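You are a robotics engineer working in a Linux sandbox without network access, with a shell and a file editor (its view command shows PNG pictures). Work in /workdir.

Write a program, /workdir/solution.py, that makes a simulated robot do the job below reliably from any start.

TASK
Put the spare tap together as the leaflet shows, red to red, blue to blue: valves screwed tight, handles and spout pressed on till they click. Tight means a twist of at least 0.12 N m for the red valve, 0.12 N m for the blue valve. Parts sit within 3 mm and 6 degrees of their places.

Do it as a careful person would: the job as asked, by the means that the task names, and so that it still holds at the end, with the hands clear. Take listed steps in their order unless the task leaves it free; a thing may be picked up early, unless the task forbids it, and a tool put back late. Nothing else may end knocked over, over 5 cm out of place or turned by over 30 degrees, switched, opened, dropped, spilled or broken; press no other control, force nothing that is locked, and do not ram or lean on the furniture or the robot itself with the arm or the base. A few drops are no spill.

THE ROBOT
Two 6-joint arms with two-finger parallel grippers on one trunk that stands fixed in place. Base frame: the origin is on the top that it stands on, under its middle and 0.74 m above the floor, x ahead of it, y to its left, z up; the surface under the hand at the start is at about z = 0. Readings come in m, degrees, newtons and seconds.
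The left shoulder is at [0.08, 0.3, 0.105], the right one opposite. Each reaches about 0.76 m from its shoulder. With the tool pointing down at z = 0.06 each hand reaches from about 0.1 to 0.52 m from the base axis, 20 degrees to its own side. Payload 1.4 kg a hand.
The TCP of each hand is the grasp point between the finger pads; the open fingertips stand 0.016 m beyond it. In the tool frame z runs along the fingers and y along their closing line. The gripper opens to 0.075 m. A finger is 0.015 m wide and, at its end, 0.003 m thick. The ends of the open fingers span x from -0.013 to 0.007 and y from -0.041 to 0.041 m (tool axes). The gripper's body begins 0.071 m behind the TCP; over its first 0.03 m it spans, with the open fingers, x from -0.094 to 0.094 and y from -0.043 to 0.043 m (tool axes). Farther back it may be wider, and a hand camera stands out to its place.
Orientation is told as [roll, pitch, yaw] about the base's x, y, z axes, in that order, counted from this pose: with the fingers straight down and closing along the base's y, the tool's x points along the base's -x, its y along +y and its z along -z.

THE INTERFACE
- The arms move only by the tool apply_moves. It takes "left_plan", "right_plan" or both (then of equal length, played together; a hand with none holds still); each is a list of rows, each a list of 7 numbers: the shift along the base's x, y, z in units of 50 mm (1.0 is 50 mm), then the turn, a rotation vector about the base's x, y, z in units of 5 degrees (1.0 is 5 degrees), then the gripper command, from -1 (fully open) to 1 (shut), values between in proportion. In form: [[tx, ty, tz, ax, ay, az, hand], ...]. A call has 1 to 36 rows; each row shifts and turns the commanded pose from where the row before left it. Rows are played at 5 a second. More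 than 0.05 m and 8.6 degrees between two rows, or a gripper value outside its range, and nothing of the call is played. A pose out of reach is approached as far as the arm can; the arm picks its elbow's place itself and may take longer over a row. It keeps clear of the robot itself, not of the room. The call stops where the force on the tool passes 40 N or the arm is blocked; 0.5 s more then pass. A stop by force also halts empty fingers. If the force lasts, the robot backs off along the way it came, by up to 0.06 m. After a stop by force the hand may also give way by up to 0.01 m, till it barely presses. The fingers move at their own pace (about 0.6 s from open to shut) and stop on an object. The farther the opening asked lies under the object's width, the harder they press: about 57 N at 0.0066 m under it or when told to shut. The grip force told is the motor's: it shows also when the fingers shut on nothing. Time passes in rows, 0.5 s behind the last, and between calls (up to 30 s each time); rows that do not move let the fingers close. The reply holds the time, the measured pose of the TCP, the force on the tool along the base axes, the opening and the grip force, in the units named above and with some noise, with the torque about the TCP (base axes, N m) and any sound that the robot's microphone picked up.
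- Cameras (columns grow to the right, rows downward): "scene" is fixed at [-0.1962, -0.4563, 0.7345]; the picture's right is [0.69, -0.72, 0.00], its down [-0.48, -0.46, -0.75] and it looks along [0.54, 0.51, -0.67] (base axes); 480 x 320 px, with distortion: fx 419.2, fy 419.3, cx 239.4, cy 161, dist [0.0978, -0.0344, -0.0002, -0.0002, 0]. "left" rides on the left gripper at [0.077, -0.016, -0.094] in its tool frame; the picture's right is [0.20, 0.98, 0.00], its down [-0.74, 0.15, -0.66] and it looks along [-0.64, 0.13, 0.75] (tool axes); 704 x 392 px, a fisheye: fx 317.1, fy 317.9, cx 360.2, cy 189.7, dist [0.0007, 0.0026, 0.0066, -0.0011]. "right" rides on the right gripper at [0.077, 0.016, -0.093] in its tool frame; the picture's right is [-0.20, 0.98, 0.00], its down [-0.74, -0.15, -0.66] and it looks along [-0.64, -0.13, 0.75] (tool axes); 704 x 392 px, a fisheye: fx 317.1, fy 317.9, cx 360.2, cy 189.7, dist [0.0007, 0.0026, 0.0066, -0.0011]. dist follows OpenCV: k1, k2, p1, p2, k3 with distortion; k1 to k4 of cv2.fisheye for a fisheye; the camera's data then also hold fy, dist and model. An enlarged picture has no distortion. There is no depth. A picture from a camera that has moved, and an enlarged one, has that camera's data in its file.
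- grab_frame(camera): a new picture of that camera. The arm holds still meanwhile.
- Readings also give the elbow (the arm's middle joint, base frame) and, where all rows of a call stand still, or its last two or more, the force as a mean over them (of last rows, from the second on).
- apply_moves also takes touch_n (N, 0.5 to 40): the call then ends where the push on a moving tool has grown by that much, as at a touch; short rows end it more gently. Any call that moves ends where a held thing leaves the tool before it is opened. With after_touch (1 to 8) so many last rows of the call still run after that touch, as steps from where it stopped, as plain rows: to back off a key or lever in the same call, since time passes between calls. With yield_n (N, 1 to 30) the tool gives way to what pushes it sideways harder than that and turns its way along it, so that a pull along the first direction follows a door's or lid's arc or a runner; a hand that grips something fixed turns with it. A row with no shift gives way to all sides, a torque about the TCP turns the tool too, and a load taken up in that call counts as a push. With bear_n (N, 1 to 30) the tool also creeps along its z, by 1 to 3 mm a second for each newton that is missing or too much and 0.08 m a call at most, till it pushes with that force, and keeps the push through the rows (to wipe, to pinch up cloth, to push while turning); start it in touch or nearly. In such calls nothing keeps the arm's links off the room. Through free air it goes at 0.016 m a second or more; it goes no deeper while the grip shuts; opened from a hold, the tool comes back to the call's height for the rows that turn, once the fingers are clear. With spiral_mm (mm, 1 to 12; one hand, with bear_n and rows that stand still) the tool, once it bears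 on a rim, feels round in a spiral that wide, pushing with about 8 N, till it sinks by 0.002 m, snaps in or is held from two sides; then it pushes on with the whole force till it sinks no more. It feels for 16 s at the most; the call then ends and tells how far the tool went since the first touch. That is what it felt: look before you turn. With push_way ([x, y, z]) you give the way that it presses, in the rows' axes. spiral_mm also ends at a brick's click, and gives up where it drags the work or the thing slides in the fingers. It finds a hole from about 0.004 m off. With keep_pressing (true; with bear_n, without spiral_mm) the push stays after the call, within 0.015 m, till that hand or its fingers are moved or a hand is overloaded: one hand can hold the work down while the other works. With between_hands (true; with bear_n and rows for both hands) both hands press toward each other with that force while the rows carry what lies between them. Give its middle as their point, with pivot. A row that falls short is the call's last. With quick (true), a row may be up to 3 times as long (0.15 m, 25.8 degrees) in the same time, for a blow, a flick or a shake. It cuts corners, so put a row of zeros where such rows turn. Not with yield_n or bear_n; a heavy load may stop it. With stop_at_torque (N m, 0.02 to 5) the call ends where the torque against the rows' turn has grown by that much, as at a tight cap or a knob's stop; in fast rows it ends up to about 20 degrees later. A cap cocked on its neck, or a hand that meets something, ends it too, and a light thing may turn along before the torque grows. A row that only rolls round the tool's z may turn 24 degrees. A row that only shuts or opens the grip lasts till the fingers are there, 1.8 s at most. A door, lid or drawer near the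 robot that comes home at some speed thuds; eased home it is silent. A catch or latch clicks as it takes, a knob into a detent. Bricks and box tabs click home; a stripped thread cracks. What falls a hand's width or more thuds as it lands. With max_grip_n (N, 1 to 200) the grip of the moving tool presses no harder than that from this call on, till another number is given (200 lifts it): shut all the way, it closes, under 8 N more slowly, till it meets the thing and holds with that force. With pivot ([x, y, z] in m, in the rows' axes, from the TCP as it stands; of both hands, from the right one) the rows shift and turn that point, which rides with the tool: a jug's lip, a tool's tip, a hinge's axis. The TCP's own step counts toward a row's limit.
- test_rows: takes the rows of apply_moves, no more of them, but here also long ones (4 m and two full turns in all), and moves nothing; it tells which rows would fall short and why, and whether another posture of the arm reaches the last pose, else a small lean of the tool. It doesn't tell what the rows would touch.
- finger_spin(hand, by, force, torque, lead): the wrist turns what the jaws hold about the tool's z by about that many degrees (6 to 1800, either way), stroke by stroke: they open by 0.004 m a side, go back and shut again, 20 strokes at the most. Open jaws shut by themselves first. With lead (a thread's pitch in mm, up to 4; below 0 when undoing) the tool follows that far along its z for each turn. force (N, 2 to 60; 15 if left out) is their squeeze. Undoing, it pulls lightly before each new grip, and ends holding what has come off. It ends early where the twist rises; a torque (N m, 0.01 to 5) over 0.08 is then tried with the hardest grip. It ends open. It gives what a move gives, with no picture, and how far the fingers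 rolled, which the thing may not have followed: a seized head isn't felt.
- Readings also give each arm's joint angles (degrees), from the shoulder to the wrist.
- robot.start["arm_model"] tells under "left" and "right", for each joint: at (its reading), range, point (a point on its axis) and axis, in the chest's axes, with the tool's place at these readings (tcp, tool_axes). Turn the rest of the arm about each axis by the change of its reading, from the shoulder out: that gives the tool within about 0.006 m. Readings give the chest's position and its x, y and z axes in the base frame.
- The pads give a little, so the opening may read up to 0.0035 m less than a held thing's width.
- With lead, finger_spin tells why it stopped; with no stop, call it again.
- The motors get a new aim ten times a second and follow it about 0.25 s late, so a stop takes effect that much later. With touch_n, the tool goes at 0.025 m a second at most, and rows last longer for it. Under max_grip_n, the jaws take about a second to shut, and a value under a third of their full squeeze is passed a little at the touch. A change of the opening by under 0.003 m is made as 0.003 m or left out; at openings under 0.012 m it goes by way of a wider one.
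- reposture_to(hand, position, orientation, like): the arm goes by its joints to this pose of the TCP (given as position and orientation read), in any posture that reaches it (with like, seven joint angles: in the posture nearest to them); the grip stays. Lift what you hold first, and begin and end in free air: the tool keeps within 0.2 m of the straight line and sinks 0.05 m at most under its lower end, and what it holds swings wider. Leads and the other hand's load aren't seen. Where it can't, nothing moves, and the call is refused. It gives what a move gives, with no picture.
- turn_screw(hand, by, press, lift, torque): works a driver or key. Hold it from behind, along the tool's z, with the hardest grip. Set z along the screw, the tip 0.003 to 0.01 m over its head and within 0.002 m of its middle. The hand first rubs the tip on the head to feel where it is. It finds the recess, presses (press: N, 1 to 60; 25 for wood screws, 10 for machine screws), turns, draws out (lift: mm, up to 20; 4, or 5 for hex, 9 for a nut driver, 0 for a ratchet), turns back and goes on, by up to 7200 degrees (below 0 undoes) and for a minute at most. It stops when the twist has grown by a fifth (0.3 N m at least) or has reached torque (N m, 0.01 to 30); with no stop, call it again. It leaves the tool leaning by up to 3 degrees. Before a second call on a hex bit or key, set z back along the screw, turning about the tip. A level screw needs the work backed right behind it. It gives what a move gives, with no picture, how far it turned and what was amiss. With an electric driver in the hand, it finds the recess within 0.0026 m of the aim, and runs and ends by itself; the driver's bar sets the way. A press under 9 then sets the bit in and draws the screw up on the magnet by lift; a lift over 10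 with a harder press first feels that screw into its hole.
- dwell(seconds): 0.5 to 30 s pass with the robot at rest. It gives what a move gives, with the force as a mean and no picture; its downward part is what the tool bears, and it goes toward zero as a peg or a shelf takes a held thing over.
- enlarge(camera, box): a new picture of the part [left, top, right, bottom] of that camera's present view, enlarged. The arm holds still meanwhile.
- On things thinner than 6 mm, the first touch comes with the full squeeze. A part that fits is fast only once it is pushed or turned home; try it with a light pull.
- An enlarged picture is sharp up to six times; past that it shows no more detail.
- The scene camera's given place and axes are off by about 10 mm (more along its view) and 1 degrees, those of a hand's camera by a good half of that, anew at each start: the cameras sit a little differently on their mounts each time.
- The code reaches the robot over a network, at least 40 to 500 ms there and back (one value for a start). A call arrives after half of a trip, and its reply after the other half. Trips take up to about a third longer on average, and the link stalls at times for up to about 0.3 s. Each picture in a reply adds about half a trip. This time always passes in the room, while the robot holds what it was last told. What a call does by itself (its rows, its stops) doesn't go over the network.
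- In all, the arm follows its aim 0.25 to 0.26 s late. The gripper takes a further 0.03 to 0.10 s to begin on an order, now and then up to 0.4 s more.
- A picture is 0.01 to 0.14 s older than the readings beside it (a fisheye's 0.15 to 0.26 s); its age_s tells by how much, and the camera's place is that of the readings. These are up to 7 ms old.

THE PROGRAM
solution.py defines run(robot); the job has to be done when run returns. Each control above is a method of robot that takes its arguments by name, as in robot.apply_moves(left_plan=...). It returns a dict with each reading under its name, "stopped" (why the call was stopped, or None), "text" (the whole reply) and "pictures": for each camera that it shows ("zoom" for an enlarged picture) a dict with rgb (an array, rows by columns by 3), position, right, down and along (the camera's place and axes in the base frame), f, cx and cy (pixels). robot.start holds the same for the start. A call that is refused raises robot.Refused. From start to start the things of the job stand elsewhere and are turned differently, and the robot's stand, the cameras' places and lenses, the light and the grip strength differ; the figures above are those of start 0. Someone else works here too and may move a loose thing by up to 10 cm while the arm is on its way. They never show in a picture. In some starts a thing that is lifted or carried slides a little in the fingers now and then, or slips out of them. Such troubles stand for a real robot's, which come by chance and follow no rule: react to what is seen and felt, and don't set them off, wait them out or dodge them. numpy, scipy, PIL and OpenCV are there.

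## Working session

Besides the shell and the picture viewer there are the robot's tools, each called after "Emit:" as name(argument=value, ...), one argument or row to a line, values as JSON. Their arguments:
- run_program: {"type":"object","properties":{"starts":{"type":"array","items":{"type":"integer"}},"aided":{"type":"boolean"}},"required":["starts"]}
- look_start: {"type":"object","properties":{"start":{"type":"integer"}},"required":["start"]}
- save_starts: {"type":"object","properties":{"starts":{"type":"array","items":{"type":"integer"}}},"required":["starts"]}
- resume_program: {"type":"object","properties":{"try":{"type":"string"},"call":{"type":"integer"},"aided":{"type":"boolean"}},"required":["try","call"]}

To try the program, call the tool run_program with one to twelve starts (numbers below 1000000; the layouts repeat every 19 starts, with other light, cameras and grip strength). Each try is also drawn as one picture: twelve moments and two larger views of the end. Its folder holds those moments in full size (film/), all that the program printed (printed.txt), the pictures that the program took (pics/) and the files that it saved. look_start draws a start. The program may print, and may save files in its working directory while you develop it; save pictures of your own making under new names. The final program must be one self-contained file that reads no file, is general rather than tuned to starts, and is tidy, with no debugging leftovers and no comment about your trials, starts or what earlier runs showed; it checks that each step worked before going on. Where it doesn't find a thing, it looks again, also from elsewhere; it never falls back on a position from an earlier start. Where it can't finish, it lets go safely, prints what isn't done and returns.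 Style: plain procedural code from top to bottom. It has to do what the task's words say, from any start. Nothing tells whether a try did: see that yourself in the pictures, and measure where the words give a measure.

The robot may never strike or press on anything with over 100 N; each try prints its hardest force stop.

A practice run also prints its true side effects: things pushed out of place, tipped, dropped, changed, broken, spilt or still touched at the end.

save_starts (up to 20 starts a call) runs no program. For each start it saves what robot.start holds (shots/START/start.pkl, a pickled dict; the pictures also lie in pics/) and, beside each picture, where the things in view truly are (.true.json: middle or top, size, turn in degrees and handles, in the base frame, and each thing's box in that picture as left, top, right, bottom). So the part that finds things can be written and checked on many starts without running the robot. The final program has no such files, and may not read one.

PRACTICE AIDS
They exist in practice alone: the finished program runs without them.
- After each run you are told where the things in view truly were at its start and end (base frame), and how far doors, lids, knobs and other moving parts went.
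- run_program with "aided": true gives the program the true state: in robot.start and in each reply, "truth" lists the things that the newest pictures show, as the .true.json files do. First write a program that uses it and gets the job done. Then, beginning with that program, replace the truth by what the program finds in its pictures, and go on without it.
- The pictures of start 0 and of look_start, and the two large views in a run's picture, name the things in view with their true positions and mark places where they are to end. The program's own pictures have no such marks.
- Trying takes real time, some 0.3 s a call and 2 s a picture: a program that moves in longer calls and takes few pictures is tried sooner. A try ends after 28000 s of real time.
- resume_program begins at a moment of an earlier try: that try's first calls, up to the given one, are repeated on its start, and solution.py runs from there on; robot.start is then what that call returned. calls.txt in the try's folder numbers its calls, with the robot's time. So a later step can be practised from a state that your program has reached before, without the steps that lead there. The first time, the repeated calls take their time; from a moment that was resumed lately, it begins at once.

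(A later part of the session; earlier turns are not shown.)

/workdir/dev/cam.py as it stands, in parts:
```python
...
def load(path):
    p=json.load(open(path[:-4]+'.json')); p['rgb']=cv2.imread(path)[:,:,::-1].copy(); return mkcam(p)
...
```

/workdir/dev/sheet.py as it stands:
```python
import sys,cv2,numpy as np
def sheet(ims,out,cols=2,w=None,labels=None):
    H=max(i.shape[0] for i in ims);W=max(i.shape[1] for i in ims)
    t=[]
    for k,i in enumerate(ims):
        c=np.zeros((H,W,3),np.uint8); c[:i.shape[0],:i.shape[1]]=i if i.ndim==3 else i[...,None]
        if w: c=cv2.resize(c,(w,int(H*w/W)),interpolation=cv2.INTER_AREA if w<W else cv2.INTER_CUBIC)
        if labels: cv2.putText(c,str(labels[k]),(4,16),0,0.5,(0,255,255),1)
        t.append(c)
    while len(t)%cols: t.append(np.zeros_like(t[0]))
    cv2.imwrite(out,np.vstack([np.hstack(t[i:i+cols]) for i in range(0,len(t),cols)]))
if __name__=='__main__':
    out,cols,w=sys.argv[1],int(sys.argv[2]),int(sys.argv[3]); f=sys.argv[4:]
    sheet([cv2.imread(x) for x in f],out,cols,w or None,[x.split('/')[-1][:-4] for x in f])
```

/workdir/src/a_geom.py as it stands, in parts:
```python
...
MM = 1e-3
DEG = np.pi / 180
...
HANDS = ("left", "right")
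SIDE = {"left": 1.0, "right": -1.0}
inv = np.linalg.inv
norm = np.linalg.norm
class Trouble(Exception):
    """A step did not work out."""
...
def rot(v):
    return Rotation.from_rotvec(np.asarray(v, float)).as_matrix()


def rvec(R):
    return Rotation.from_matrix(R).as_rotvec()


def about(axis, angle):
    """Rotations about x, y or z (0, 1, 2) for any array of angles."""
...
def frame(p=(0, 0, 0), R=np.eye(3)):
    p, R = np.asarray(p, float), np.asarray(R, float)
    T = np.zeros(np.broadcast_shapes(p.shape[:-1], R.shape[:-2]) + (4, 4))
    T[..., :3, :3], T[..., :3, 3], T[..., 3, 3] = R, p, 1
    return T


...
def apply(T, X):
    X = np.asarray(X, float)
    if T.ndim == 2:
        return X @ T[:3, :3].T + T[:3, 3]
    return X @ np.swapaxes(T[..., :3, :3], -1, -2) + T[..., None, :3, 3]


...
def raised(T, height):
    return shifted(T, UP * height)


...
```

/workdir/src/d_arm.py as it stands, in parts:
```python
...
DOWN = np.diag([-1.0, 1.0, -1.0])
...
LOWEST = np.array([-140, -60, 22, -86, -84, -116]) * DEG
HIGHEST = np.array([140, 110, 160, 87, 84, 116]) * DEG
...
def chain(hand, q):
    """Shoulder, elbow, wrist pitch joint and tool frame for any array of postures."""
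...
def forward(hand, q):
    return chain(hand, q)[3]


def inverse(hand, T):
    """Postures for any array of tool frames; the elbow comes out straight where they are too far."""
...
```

```bash
cd /workdir; cat >> src/d_arm.py <<'E'
# ---------------------------------------------------------------- keeping clear

# Balls (x, y, z, radius in mm) that fill a finger, y from its pad, and the rest of the hand.
FINGER_BALLS = np.array([
    (4.5, 1.2, 15, 1.5), (-4.5, 1.2, 15.5, 1.5), (4.5, 2, 8, 2.2), (-3, 2, 8, 2.2), (-11, 2, 8, 2.2),
    (4, 2.5, 0, 3), (-7, 2.5, 0, 3), (-18, 2.5, 0, 3), (3, 3.5, -12, 4), (-12, 3.5, -12, 4), (-27, 3.5, -12, 4),
    (0, 6, -26, 7), (-18, 6, -26, 7), (-36, 6, -26, 7), (-3, 9, -41, 10), (-26, 9, -41, 10), (-48, 9, -41, 10),
    (-5, 12, -59, 13), (-31, 12, -59, 13), (-57, 12, -59, 13), (-83, 12, -61, 13)]) * MM
BODY_BALLS = np.array(
    [(x, y, -77, 15) for x in (-7, -44, -81) for y in (-30, 0, 30)]
    + [(-82, 0, -97, 18), (-44, 0, -100, 31), (-44, 0, -132, 33), (-44, 0, -168, 40)]) * MM
CAMERA_BALLS = np.array([(5, 3, -116, 9), (25, 6, -112, 9), (45, 10, -108, 9), (64, 13, -104, 9), (85, 17, -100, 21)]) * MM


def hand_balls(hand, gap, load=None):
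    finger = FINGER_BALLS + [0, gap / 2, 0, 0]
    balls = [finger, finger * [1, -1, 1, 1], BODY_BALLS, CAMERA_BALLS * [1, -SIDE[hand], 1, 1]]
    return np.vstack(balls if load is None else balls + [load])


def link_balls(shoulder, elbow, wrist):
    t = np.linspace(0, 1, 6)[:, None]
    upper = shoulder[..., None, :] * (1 - t) + elbow[..., None, :] * t
    fore = elbow[..., None, :] * (1 - t[1:]) + wrist[..., None, :] * t[1:]
    return np.concatenate([upper, fore], -2), np.array([50, 40, 36, 36, 40, 48, 52, 48, 42, 40, 42]) * MM


def block(T, half, round_by=0.0):
    """An obstacle: a box, rounded about its z; with no half width it is a cylinder."""
    return inv(T), np.array(half, float), round_by, T[:3, 3], norm(half) + round_by


def room_to(blocks, X, radii):
    """The smallest distance from balls to the obstacles, for each leading index of X."""
    room = np.full(X.shape[:-2], 1.0)
    low, high = X.reshape(-1, 3).min(0), X.reshape(-1, 3).max(0)
    for to_local, half, round_by, centre, size in blocks:
        if norm(centre - np.clip(centre, low, high)) > size + 0.1:
            continue
        d = np.abs(apply(to_local, X)) - half
        a = np.hypot(np.maximum(d[..., 0], 0), np.maximum(d[..., 1], 0)) + np.minimum(d[..., :2].max(-1), 0) - round_by
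        b = d[..., 2]
        d = np.hypot(np.maximum(a, 0), np.maximum(b, 0)) + np.minimum(np.maximum(a, b), 0)
        room = np.minimum(room, (d - radii).min(-1))
    return room


def clearance(hand, q, balls, blocks, table=0.0):
    """How far a hand and its arm are from the table, the obstacles and the arm's own links."""
    shoulder, elbow, wrist, T = chain(hand, q)
    X = apply(T, balls[:, :3])
    links, radii = link_balls(shoulder, elbow, wrist)
    room = np.minimum(room_to(blocks, X, balls[:, 3]), room_to(blocks, links[..., 2:, :], radii[2:]))
    room = np.minimum(room, (X[..., 2] - balls[:, 3]).min(-1) - table)
    big = balls[:, 3] > 0.012
    own = np.concatenate([links[..., :7, :], shoulder[..., None, :] * [1, 1, 0.4]], -2)
    apart = norm(X[..., big, None, :] - own[..., None, :, :], axis=-1) - balls[big, 3, None] - np.r_[radii[:7], 0.055]
    return np.minimum(room, np.where(apart.min((-1, -2)) > 0.008, 1.0, -0.01))


def between(q0, q1, step=3 * DEG):
    return np.linspace(q0, q1, int(np.abs(q1 - q0).max() / step) + 2)


def find_path(hand, q0, q1, balls, blocks, margin=0.03):
    """Postures to pass through from q0 to q1: straight if that is clear, else by two growing trees."""
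    ends = np.array([q0, q1])
    places = forward(hand, ends)[:, :3, 3]
    at_ends = clearance(hand, ends, balls, blocks)
    at_ends = np.minimum(0.75 * at_ends, at_ends - 0.002)

    def clear(a, b):
        q = between(a, b)
        away = norm(forward(hand, q)[:, None, :3, 3] - places, axis=-1)
        return (clearance(hand, q, balls, blocks) > np.minimum((at_ends + 0.12 * away).min(1), margin)).all()

    if clear(q0, q1):
        return [q0, q1]
    rng = np.random.default_rng(0)
    trees = [[[q0]], [[q1]]]
    for trial in range(700):
        spread = min(0.15 + trial / 400, 0.8) * np.array([0.6, 1, 1, 1.2, 1, 1])
        aim = q0 + (q1 - q0) * rng.random() + rng.normal(size=6) * spread - np.array([0, 0.7, 0.5, 0, 0, 0]) * spread
        aim = np.clip(aim, LOWEST, HIGHEST)
        reached = []
        for tree in trees:
            branch = min(tree, key=lambda b: norm(b[-1] - aim))
            for part in (1, 0.3):
                q = branch[-1] + (aim - branch[-1]) * part
                if clear(branch[-1], q):
                    tree.append(branch + [q])
                    if part == 1:
                        reached.append(tree[-1])
                    break
        if len(reached) == 2:
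            path, short = reached[0] + reached[1][-2::-1], [q0]
            while len(path) > 1:
                k = next(k for k in range(len(path) - 1, 0, -1) if k == 1 or clear(path[0], path[k]))
                path = path[k:]
                short.append(path[0])
            return short
    raise Trouble(f"no clear way for the {hand} arm")


def rows_through(frames, grip, step=0.045, turn=8.2 * DEG):
    """Rows for apply_moves that lead through a close sequence of tool frames."""
    cost = [max(norm(b[:3, 3] - a[:3, 3]) / step, norm(rvec(b[:3, :3] @ a[:3, :3].T)) / turn) + 1e-6
            for a, b in zip(frames[:-1], frames[1:])]
    total = np.r_[0, np.cumsum(cost)]
    rows, last = [], frames[0]
    for s in np.linspace(0, total[-1], int(np.ceil(total[-1])) + 1)[1:]:
        k = min(np.searchsorted(total, s), len(cost)) - 1
        a, b, t = frames[k], frames[k + 1], (s - total[k]) / cost[k]
        T = frame(a[:3, 3] + t * (b[:3, 3] - a[:3, 3]), rot(t * rvec(b[:3, :3] @ a[:3, :3].T)) @ a[:3, :3])
        rows.append([*((T[:3, 3] - last[:3, 3]) / 0.05), *(rvec(T[:3, :3] @ last[:3, :3].T) / (5 * DEG)), grip])
        last = T
    return [[float(v) for v in row] for row in rows]


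E
cat > dev/mini.py <<'E'
import pickle
LOG=[]; READ={}
def call(robot,name,**k):
    r=getattr(robot,name)(**k); LOG.append((name,k,r))
    if 'left_position' in r: READ.update(r)
    return r
def tool(h): return frame(READ[h+'_position'],Rotation.from_euler('xyz',READ[h+'_orientation'],degrees=True).as_matrix()@DOWN)
def mirror(h,q): return np.array(q)*DEG*([1]*6 if h=='right' else [-1,1,1,1,-1,-1])
def run_rows(robot,plans,**k):
    n=max(len(v) for v in plans.values()); plans={h:v+[[0]*6+[v[-1][6]]]*(n-len(v)) for h,v in plans.items()}
    for i in range(0,n,36): r=call(robot,'apply_moves',**{h+'_plan':v[i:i+36] for h,v in plans.items()},**k)
    return r
def joint_rows(h,path,g=-1):
    q=np.vstack([between(a,b,2*DEG)[1:] for a,b in zip(path[:-1],path[1:])])
    return rows_through([tool(h)]+list(forward(h,q)),g)
def lift(robot):
    run_rows(robot,{h:rows_through([tool(h),raised(tool(h),.02),frame(tool(h)[:3,3]*[1,1,0]+[-.01,0,.27],about(1,-33*DEG)@DOWN)],-1) for h in HANDS})
E
cat src/a_geom.py src/d_arm.py dev/mini.py > solution.py; cat >> solution.py <<'E'
def run(robot):
    READ.update(robot.start); LOG.append(('start',{},robot.start))
    lift(robot)
    for q in [[-5,-14,90,72,45,105],[-58,-38,103,82,24,111],[-20,-35,98,82,35,108],[22,-30,100,80,35,110]]:
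        run_rows(robot,{h:joint_rows(h,[inverse(h,tool(h)),mirror(h,q)]) for h in HANDS})
        for h in HANDS:
            e=np.abs(inverse(h,tool(h))-mirror(h,q)).max()/DEG
            if e>2: print('short',h,q,e)
            call(robot,'grab_frame',camera=h)
    pickle.dump(LOG,open('log.pkl','wb'))
E
```

```text
(no output)
```

Emit:
run_program(
  starts=[0,3,4],
  aided=true,
)

```text
start 0: the program ran to its end; ended at 13 s after 13 calls; force stops 0; side effects: none; picture: runs/008_start0/film.png
truly, at the start (base frame, m): valve shroud middle [0.446, 0.367, 0.014], turned -143.0 degrees; valve shroud middle [0.411, 0.191, 0.014], turned 81.0 degrees; red valve middle [0.221, -0.228, 0.013], turned -122.0 degrees; red cross handle middle [0.32, 0.27, 0.014], turned 7.0 degrees; blue valve middle [0.437, -0.203, 0.011], turned 145.0 degrees; blue cross handle middle [0.306, 0.413, 0.014], turned 96.0 degrees; swan spout middle [0.289, -0.157, 0.089], turned -84.0 degrees; valve holder middle [0.352, -0.221, 0.014], turned -80.0 degrees; tap leaflet middle [0.578, 0.098, 0.133], turned -91.0 degrees; filter spout middle [0.387, 0.548, 0.085], turned -30.0 degrees; hose connector middle [0.32, 0.58, 0.036], turned -90.0 degrees; spout holder middle [0.36, 0.58, 0.013], turned -90.0 degrees; flow knob middle [0.23, 0.58, 0.011], turned -90.0 degrees; filter housing middle [0.425, 0.685, 0.051], turned -90.0 degrees; filter housing middle [0.33, 0.685, 0.051], turned -90.0 degrees; filter housing middle [0.235, 0.685, 0.051], turned -90.0 degrees
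truly, at the end (base frame, m): valve shroud middle [0.446, 0.367, 0.014], turned -143.0 degrees; valve shroud middle [0.411, 0.191, 0.014], turned 81.0 degrees; red valve middle [0.221, -0.228, 0.013], turned -122.0 degrees; red cross handle middle [0.32, 0.27, 0.014], turned 7.0 degrees; blue valve middle [0.437, -0.203, 0.011], turned 145.0 degrees; blue cross handle middle [0.306, 0.413, 0.014], turned 96.0 degrees; swan spout middle [0.289, -0.157, 0.089], turned -84.0 degrees; valve holder middle [0.352, -0.221, 0.014], turned -80.0 degrees; tap leaflet middle [0.578, 0.098, 0.133], turned -91.0 degrees

start 3: the program ran to its end; ended at 17 s after 13 calls; force stops 0; side effects: none; picture: runs/008_start3/film.png
truly, at the start (base frame, m): valve shroud middle [0.192, 0.127, 0.014], turned 67.0 degrees; valve shroud middle [0.111, -0.036, 0.014], turned 20.0 degrees; red valve middle [0.187, -0.737, 0.011], turned -68.0 degrees; red cross handle middle [0.1, 0.119, 0.014], turned -46.0 degrees; blue valve middle [0.421, -0.242, 0.013], turned -97.0 degrees; blue cross handle middle [0.355, 0.08, 0.014], turned -10.0 degrees; swan spout middle [0.291, -0.357, 0.025], turned -34.0 degrees; filter spout middle [0.387, 0.348, 0.085], turned -30.0 degrees; hose connector middle [0.32, 0.38, 0.036], turned -90.0 degrees; spout holder middle [0.36, 0.38, 0.013], turned -90.0 degrees; valve holder middle [0.236, -0.415, 0.1], turned 10.0 degrees; flow knob middle [0.23, 0.38, 0.011], turned -90.0 degrees; tap leaflet middle [0.574, -0.103, 0.133], turned -90.0 degrees; filter housing middle [0.425, 0.485, 0.051], turned -90.0 degrees; filter housing middle [0.33, 0.485, 0.051], turned -90.0 degrees; filter housing middle [0.235, 0.485,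 0.051], turned -90.0 degrees
truly, at the end (base frame, m): valve shroud middle [0.192, 0.127, 0.014], turned 67.0 degrees; valve shroud middle [0.111, -0.036, 0.014], turned 20.0 degrees; red cross handle middle [0.1, 0.119, 0.014], turned -46.0 degrees; blue valve middle [0.421, -0.242, 0.013], turned -97.0 degrees; blue cross handle middle [0.355, 0.08, 0.014], turned -10.0 degrees; swan spout middle [0.291, -0.357, 0.025], turned -34.0 degrees; filter spout middle [0.387, 0.348, 0.085], turned -30.0 degrees; valve holder middle [0.236, -0.415, 0.1], turned 10.0 degrees; hose connector middle [0.32, 0.38, 0.036], turned -90.0 degrees; flow knob middle [0.23, 0.38, 0.011], turned -90.0 degrees; spout holder middle [0.36, 0.38, 0.013], turned -90.0 degrees; tap leaflet middle [0.574, -0.103, 0.133], turned -90.0 degrees; filter housing middle [0.235, 0.485, 0.051], turned -90.0 degrees

start 4: the program ran to its end; ended at 13 s after 13 calls; force stops 0; side effects: none; picture: runs/008_start4/film.png
truly, at the start (base frame, m): valve shroud middle [0.385, 0.437, 0.014], turned -57.0 degrees; valve shroud middle [0.426, 0.365, 0.014], turned 159.0 degrees; red valve middle [0.434, 0.037, 0.013], turned 160.0 degrees; red cross handle middle [0.2, 0.346, 0.014], turned -91.0 degrees; blue valve middle [0.352, 0.108, 0.013], turned -168.0 degrees; blue cross handle middle [0.303, 0.326, 0.014], turned -104.0 degrees; swan spout middle [0.316, -0.108, 0.089], turned -65.0 degrees; valve holder middle [0.397, -0.148, 0.014], turned -61.0 degrees; tap leaflet middle [0.606, 0.065, 0.133], turned -91.0 degrees; filter spout middle [0.387, 0.598, 0.085], turned -30.0 degrees; hose connector middle [0.32, 0.63, 0.036], turned -90.0 degrees; spout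 holder middle [0.36, 0.63, 0.013], turned -90.0 degrees; flow knob middle [0.23, 0.63, 0.011], turned -90.0 degrees; filter housing middle [0.425, 0.735, 0.051], turned -90.0 degrees; filter housing middle [0.33, 0.735, 0.051], turned -90.0 degrees
truly, at the end (base frame, m): valve shroud middle [0.385, 0.437, 0.014], turned -57.0 degrees; valve shroud middle [0.426, 0.365, 0.014], turned 159.0 degrees; red valve middle [0.434, 0.037, 0.013], turned 160.0 degrees; red cross handle middle [0.2, 0.346, 0.014], turned -91.0 degrees; blue valve middle [0.352, 0.108, 0.013], turned -168.0 degrees; blue cross handle middle [0.303, 0.326, 0.014], turned -104.0 degrees; swan spout middle [0.316, -0.108, 0.089], turned -65.0 degrees; valve holder middle [0.397, -0.148, 0.014], turned -61.0 degrees
```

```bash
cd /workdir; d=$(ls -d runs/*start0 | tail -1); python3 dev/sheet.py v/a.png 2 0 $(ls $d/pics/*.png | tail -8)
```

```text
(no output)
```

View /workdir/v/a.png

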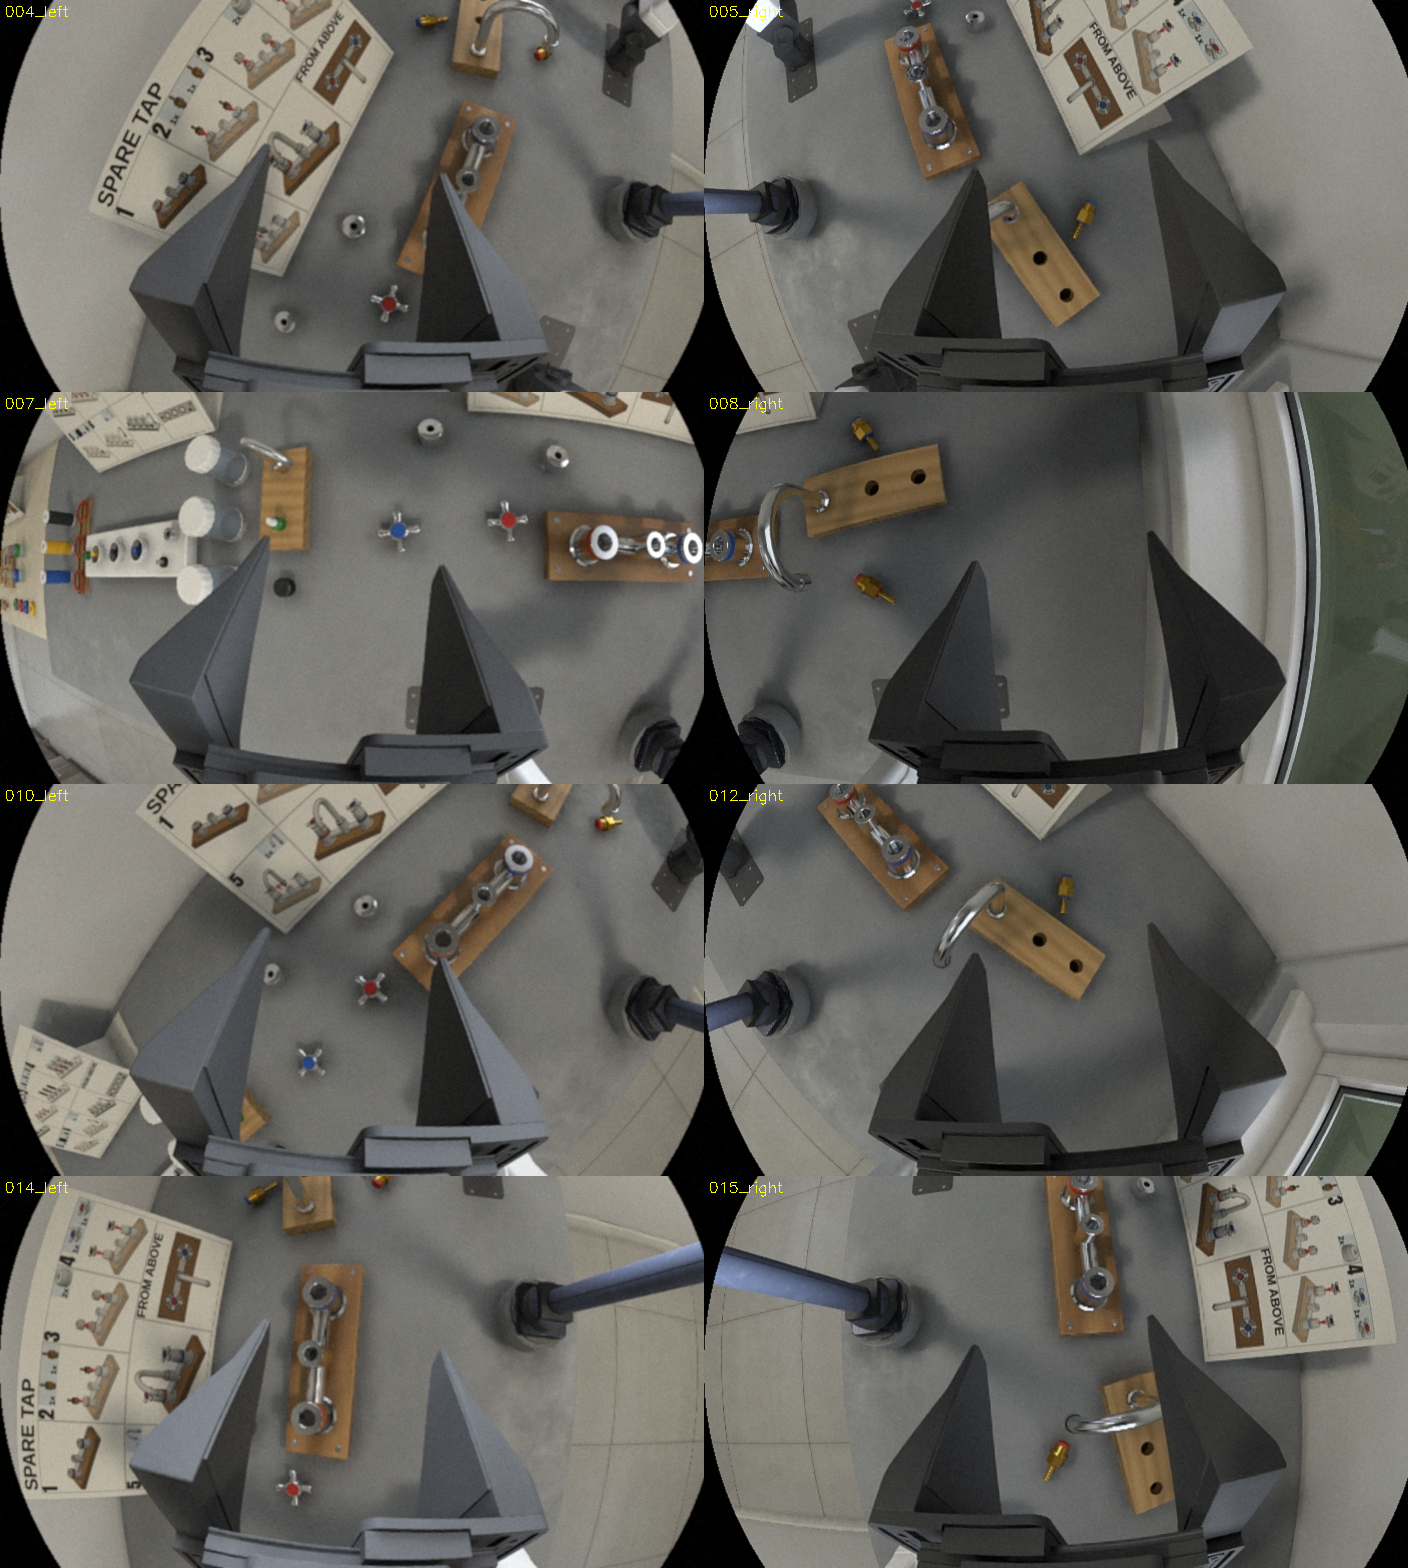

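```bash
cd /workdir
cat > dev/t7.py <<'E'
exec(open('src/a_geom.py').read())
import pickle,sys; sys.path.insert(0,'dev')
from sheet import sheet
ims=[]
for s,k in ((0,0),(3,3),(4,1),(4,2)):
    L=pickle.load(open(f'runs/008_start{s}/log.pkl','rb')); P=[list(r['pictures'].values())[0] for n,a,r in L if n=='grab_frame']
    I=cv2.GaussianBlur(P[k]['rgb'].astype(np.float32),(0,0),.7); Lg=np.log(I+12); Lg-=np.median(Lg[:200,150:550].reshape(-1,3),0)
    a=Lg[...,0]-Lg[...,1]; b=Lg[...,1]-Lg[...,2]
    ims+=[P[k]['rgb'][:,:,::-1], cv2.applyColorMap(np.clip(b*200+60,0,255).astype(np.uint8),cv2.COLORMAP_TURBO)]
    if s==0:
        for n,(u,v) in dict(board=(470,130),holder=(470,50),brass=(432,22),redcap=(388,303),leaf=(300,90)).items(): print(n,a[v,u].round(2),b[v,u].round(2),Lg[v,u].mean().round(2))
sheet(ims,'v/a.png',2)
E
python3 dev/t7.py
```

```text
board -0.02 -0.06 -0.29
holder 0.06 0.14 -0.35
brass 0.2 0.86 -0.62
redcap 1.0 0.04 -0.78
leaf -0.01 0.06 0.38
```

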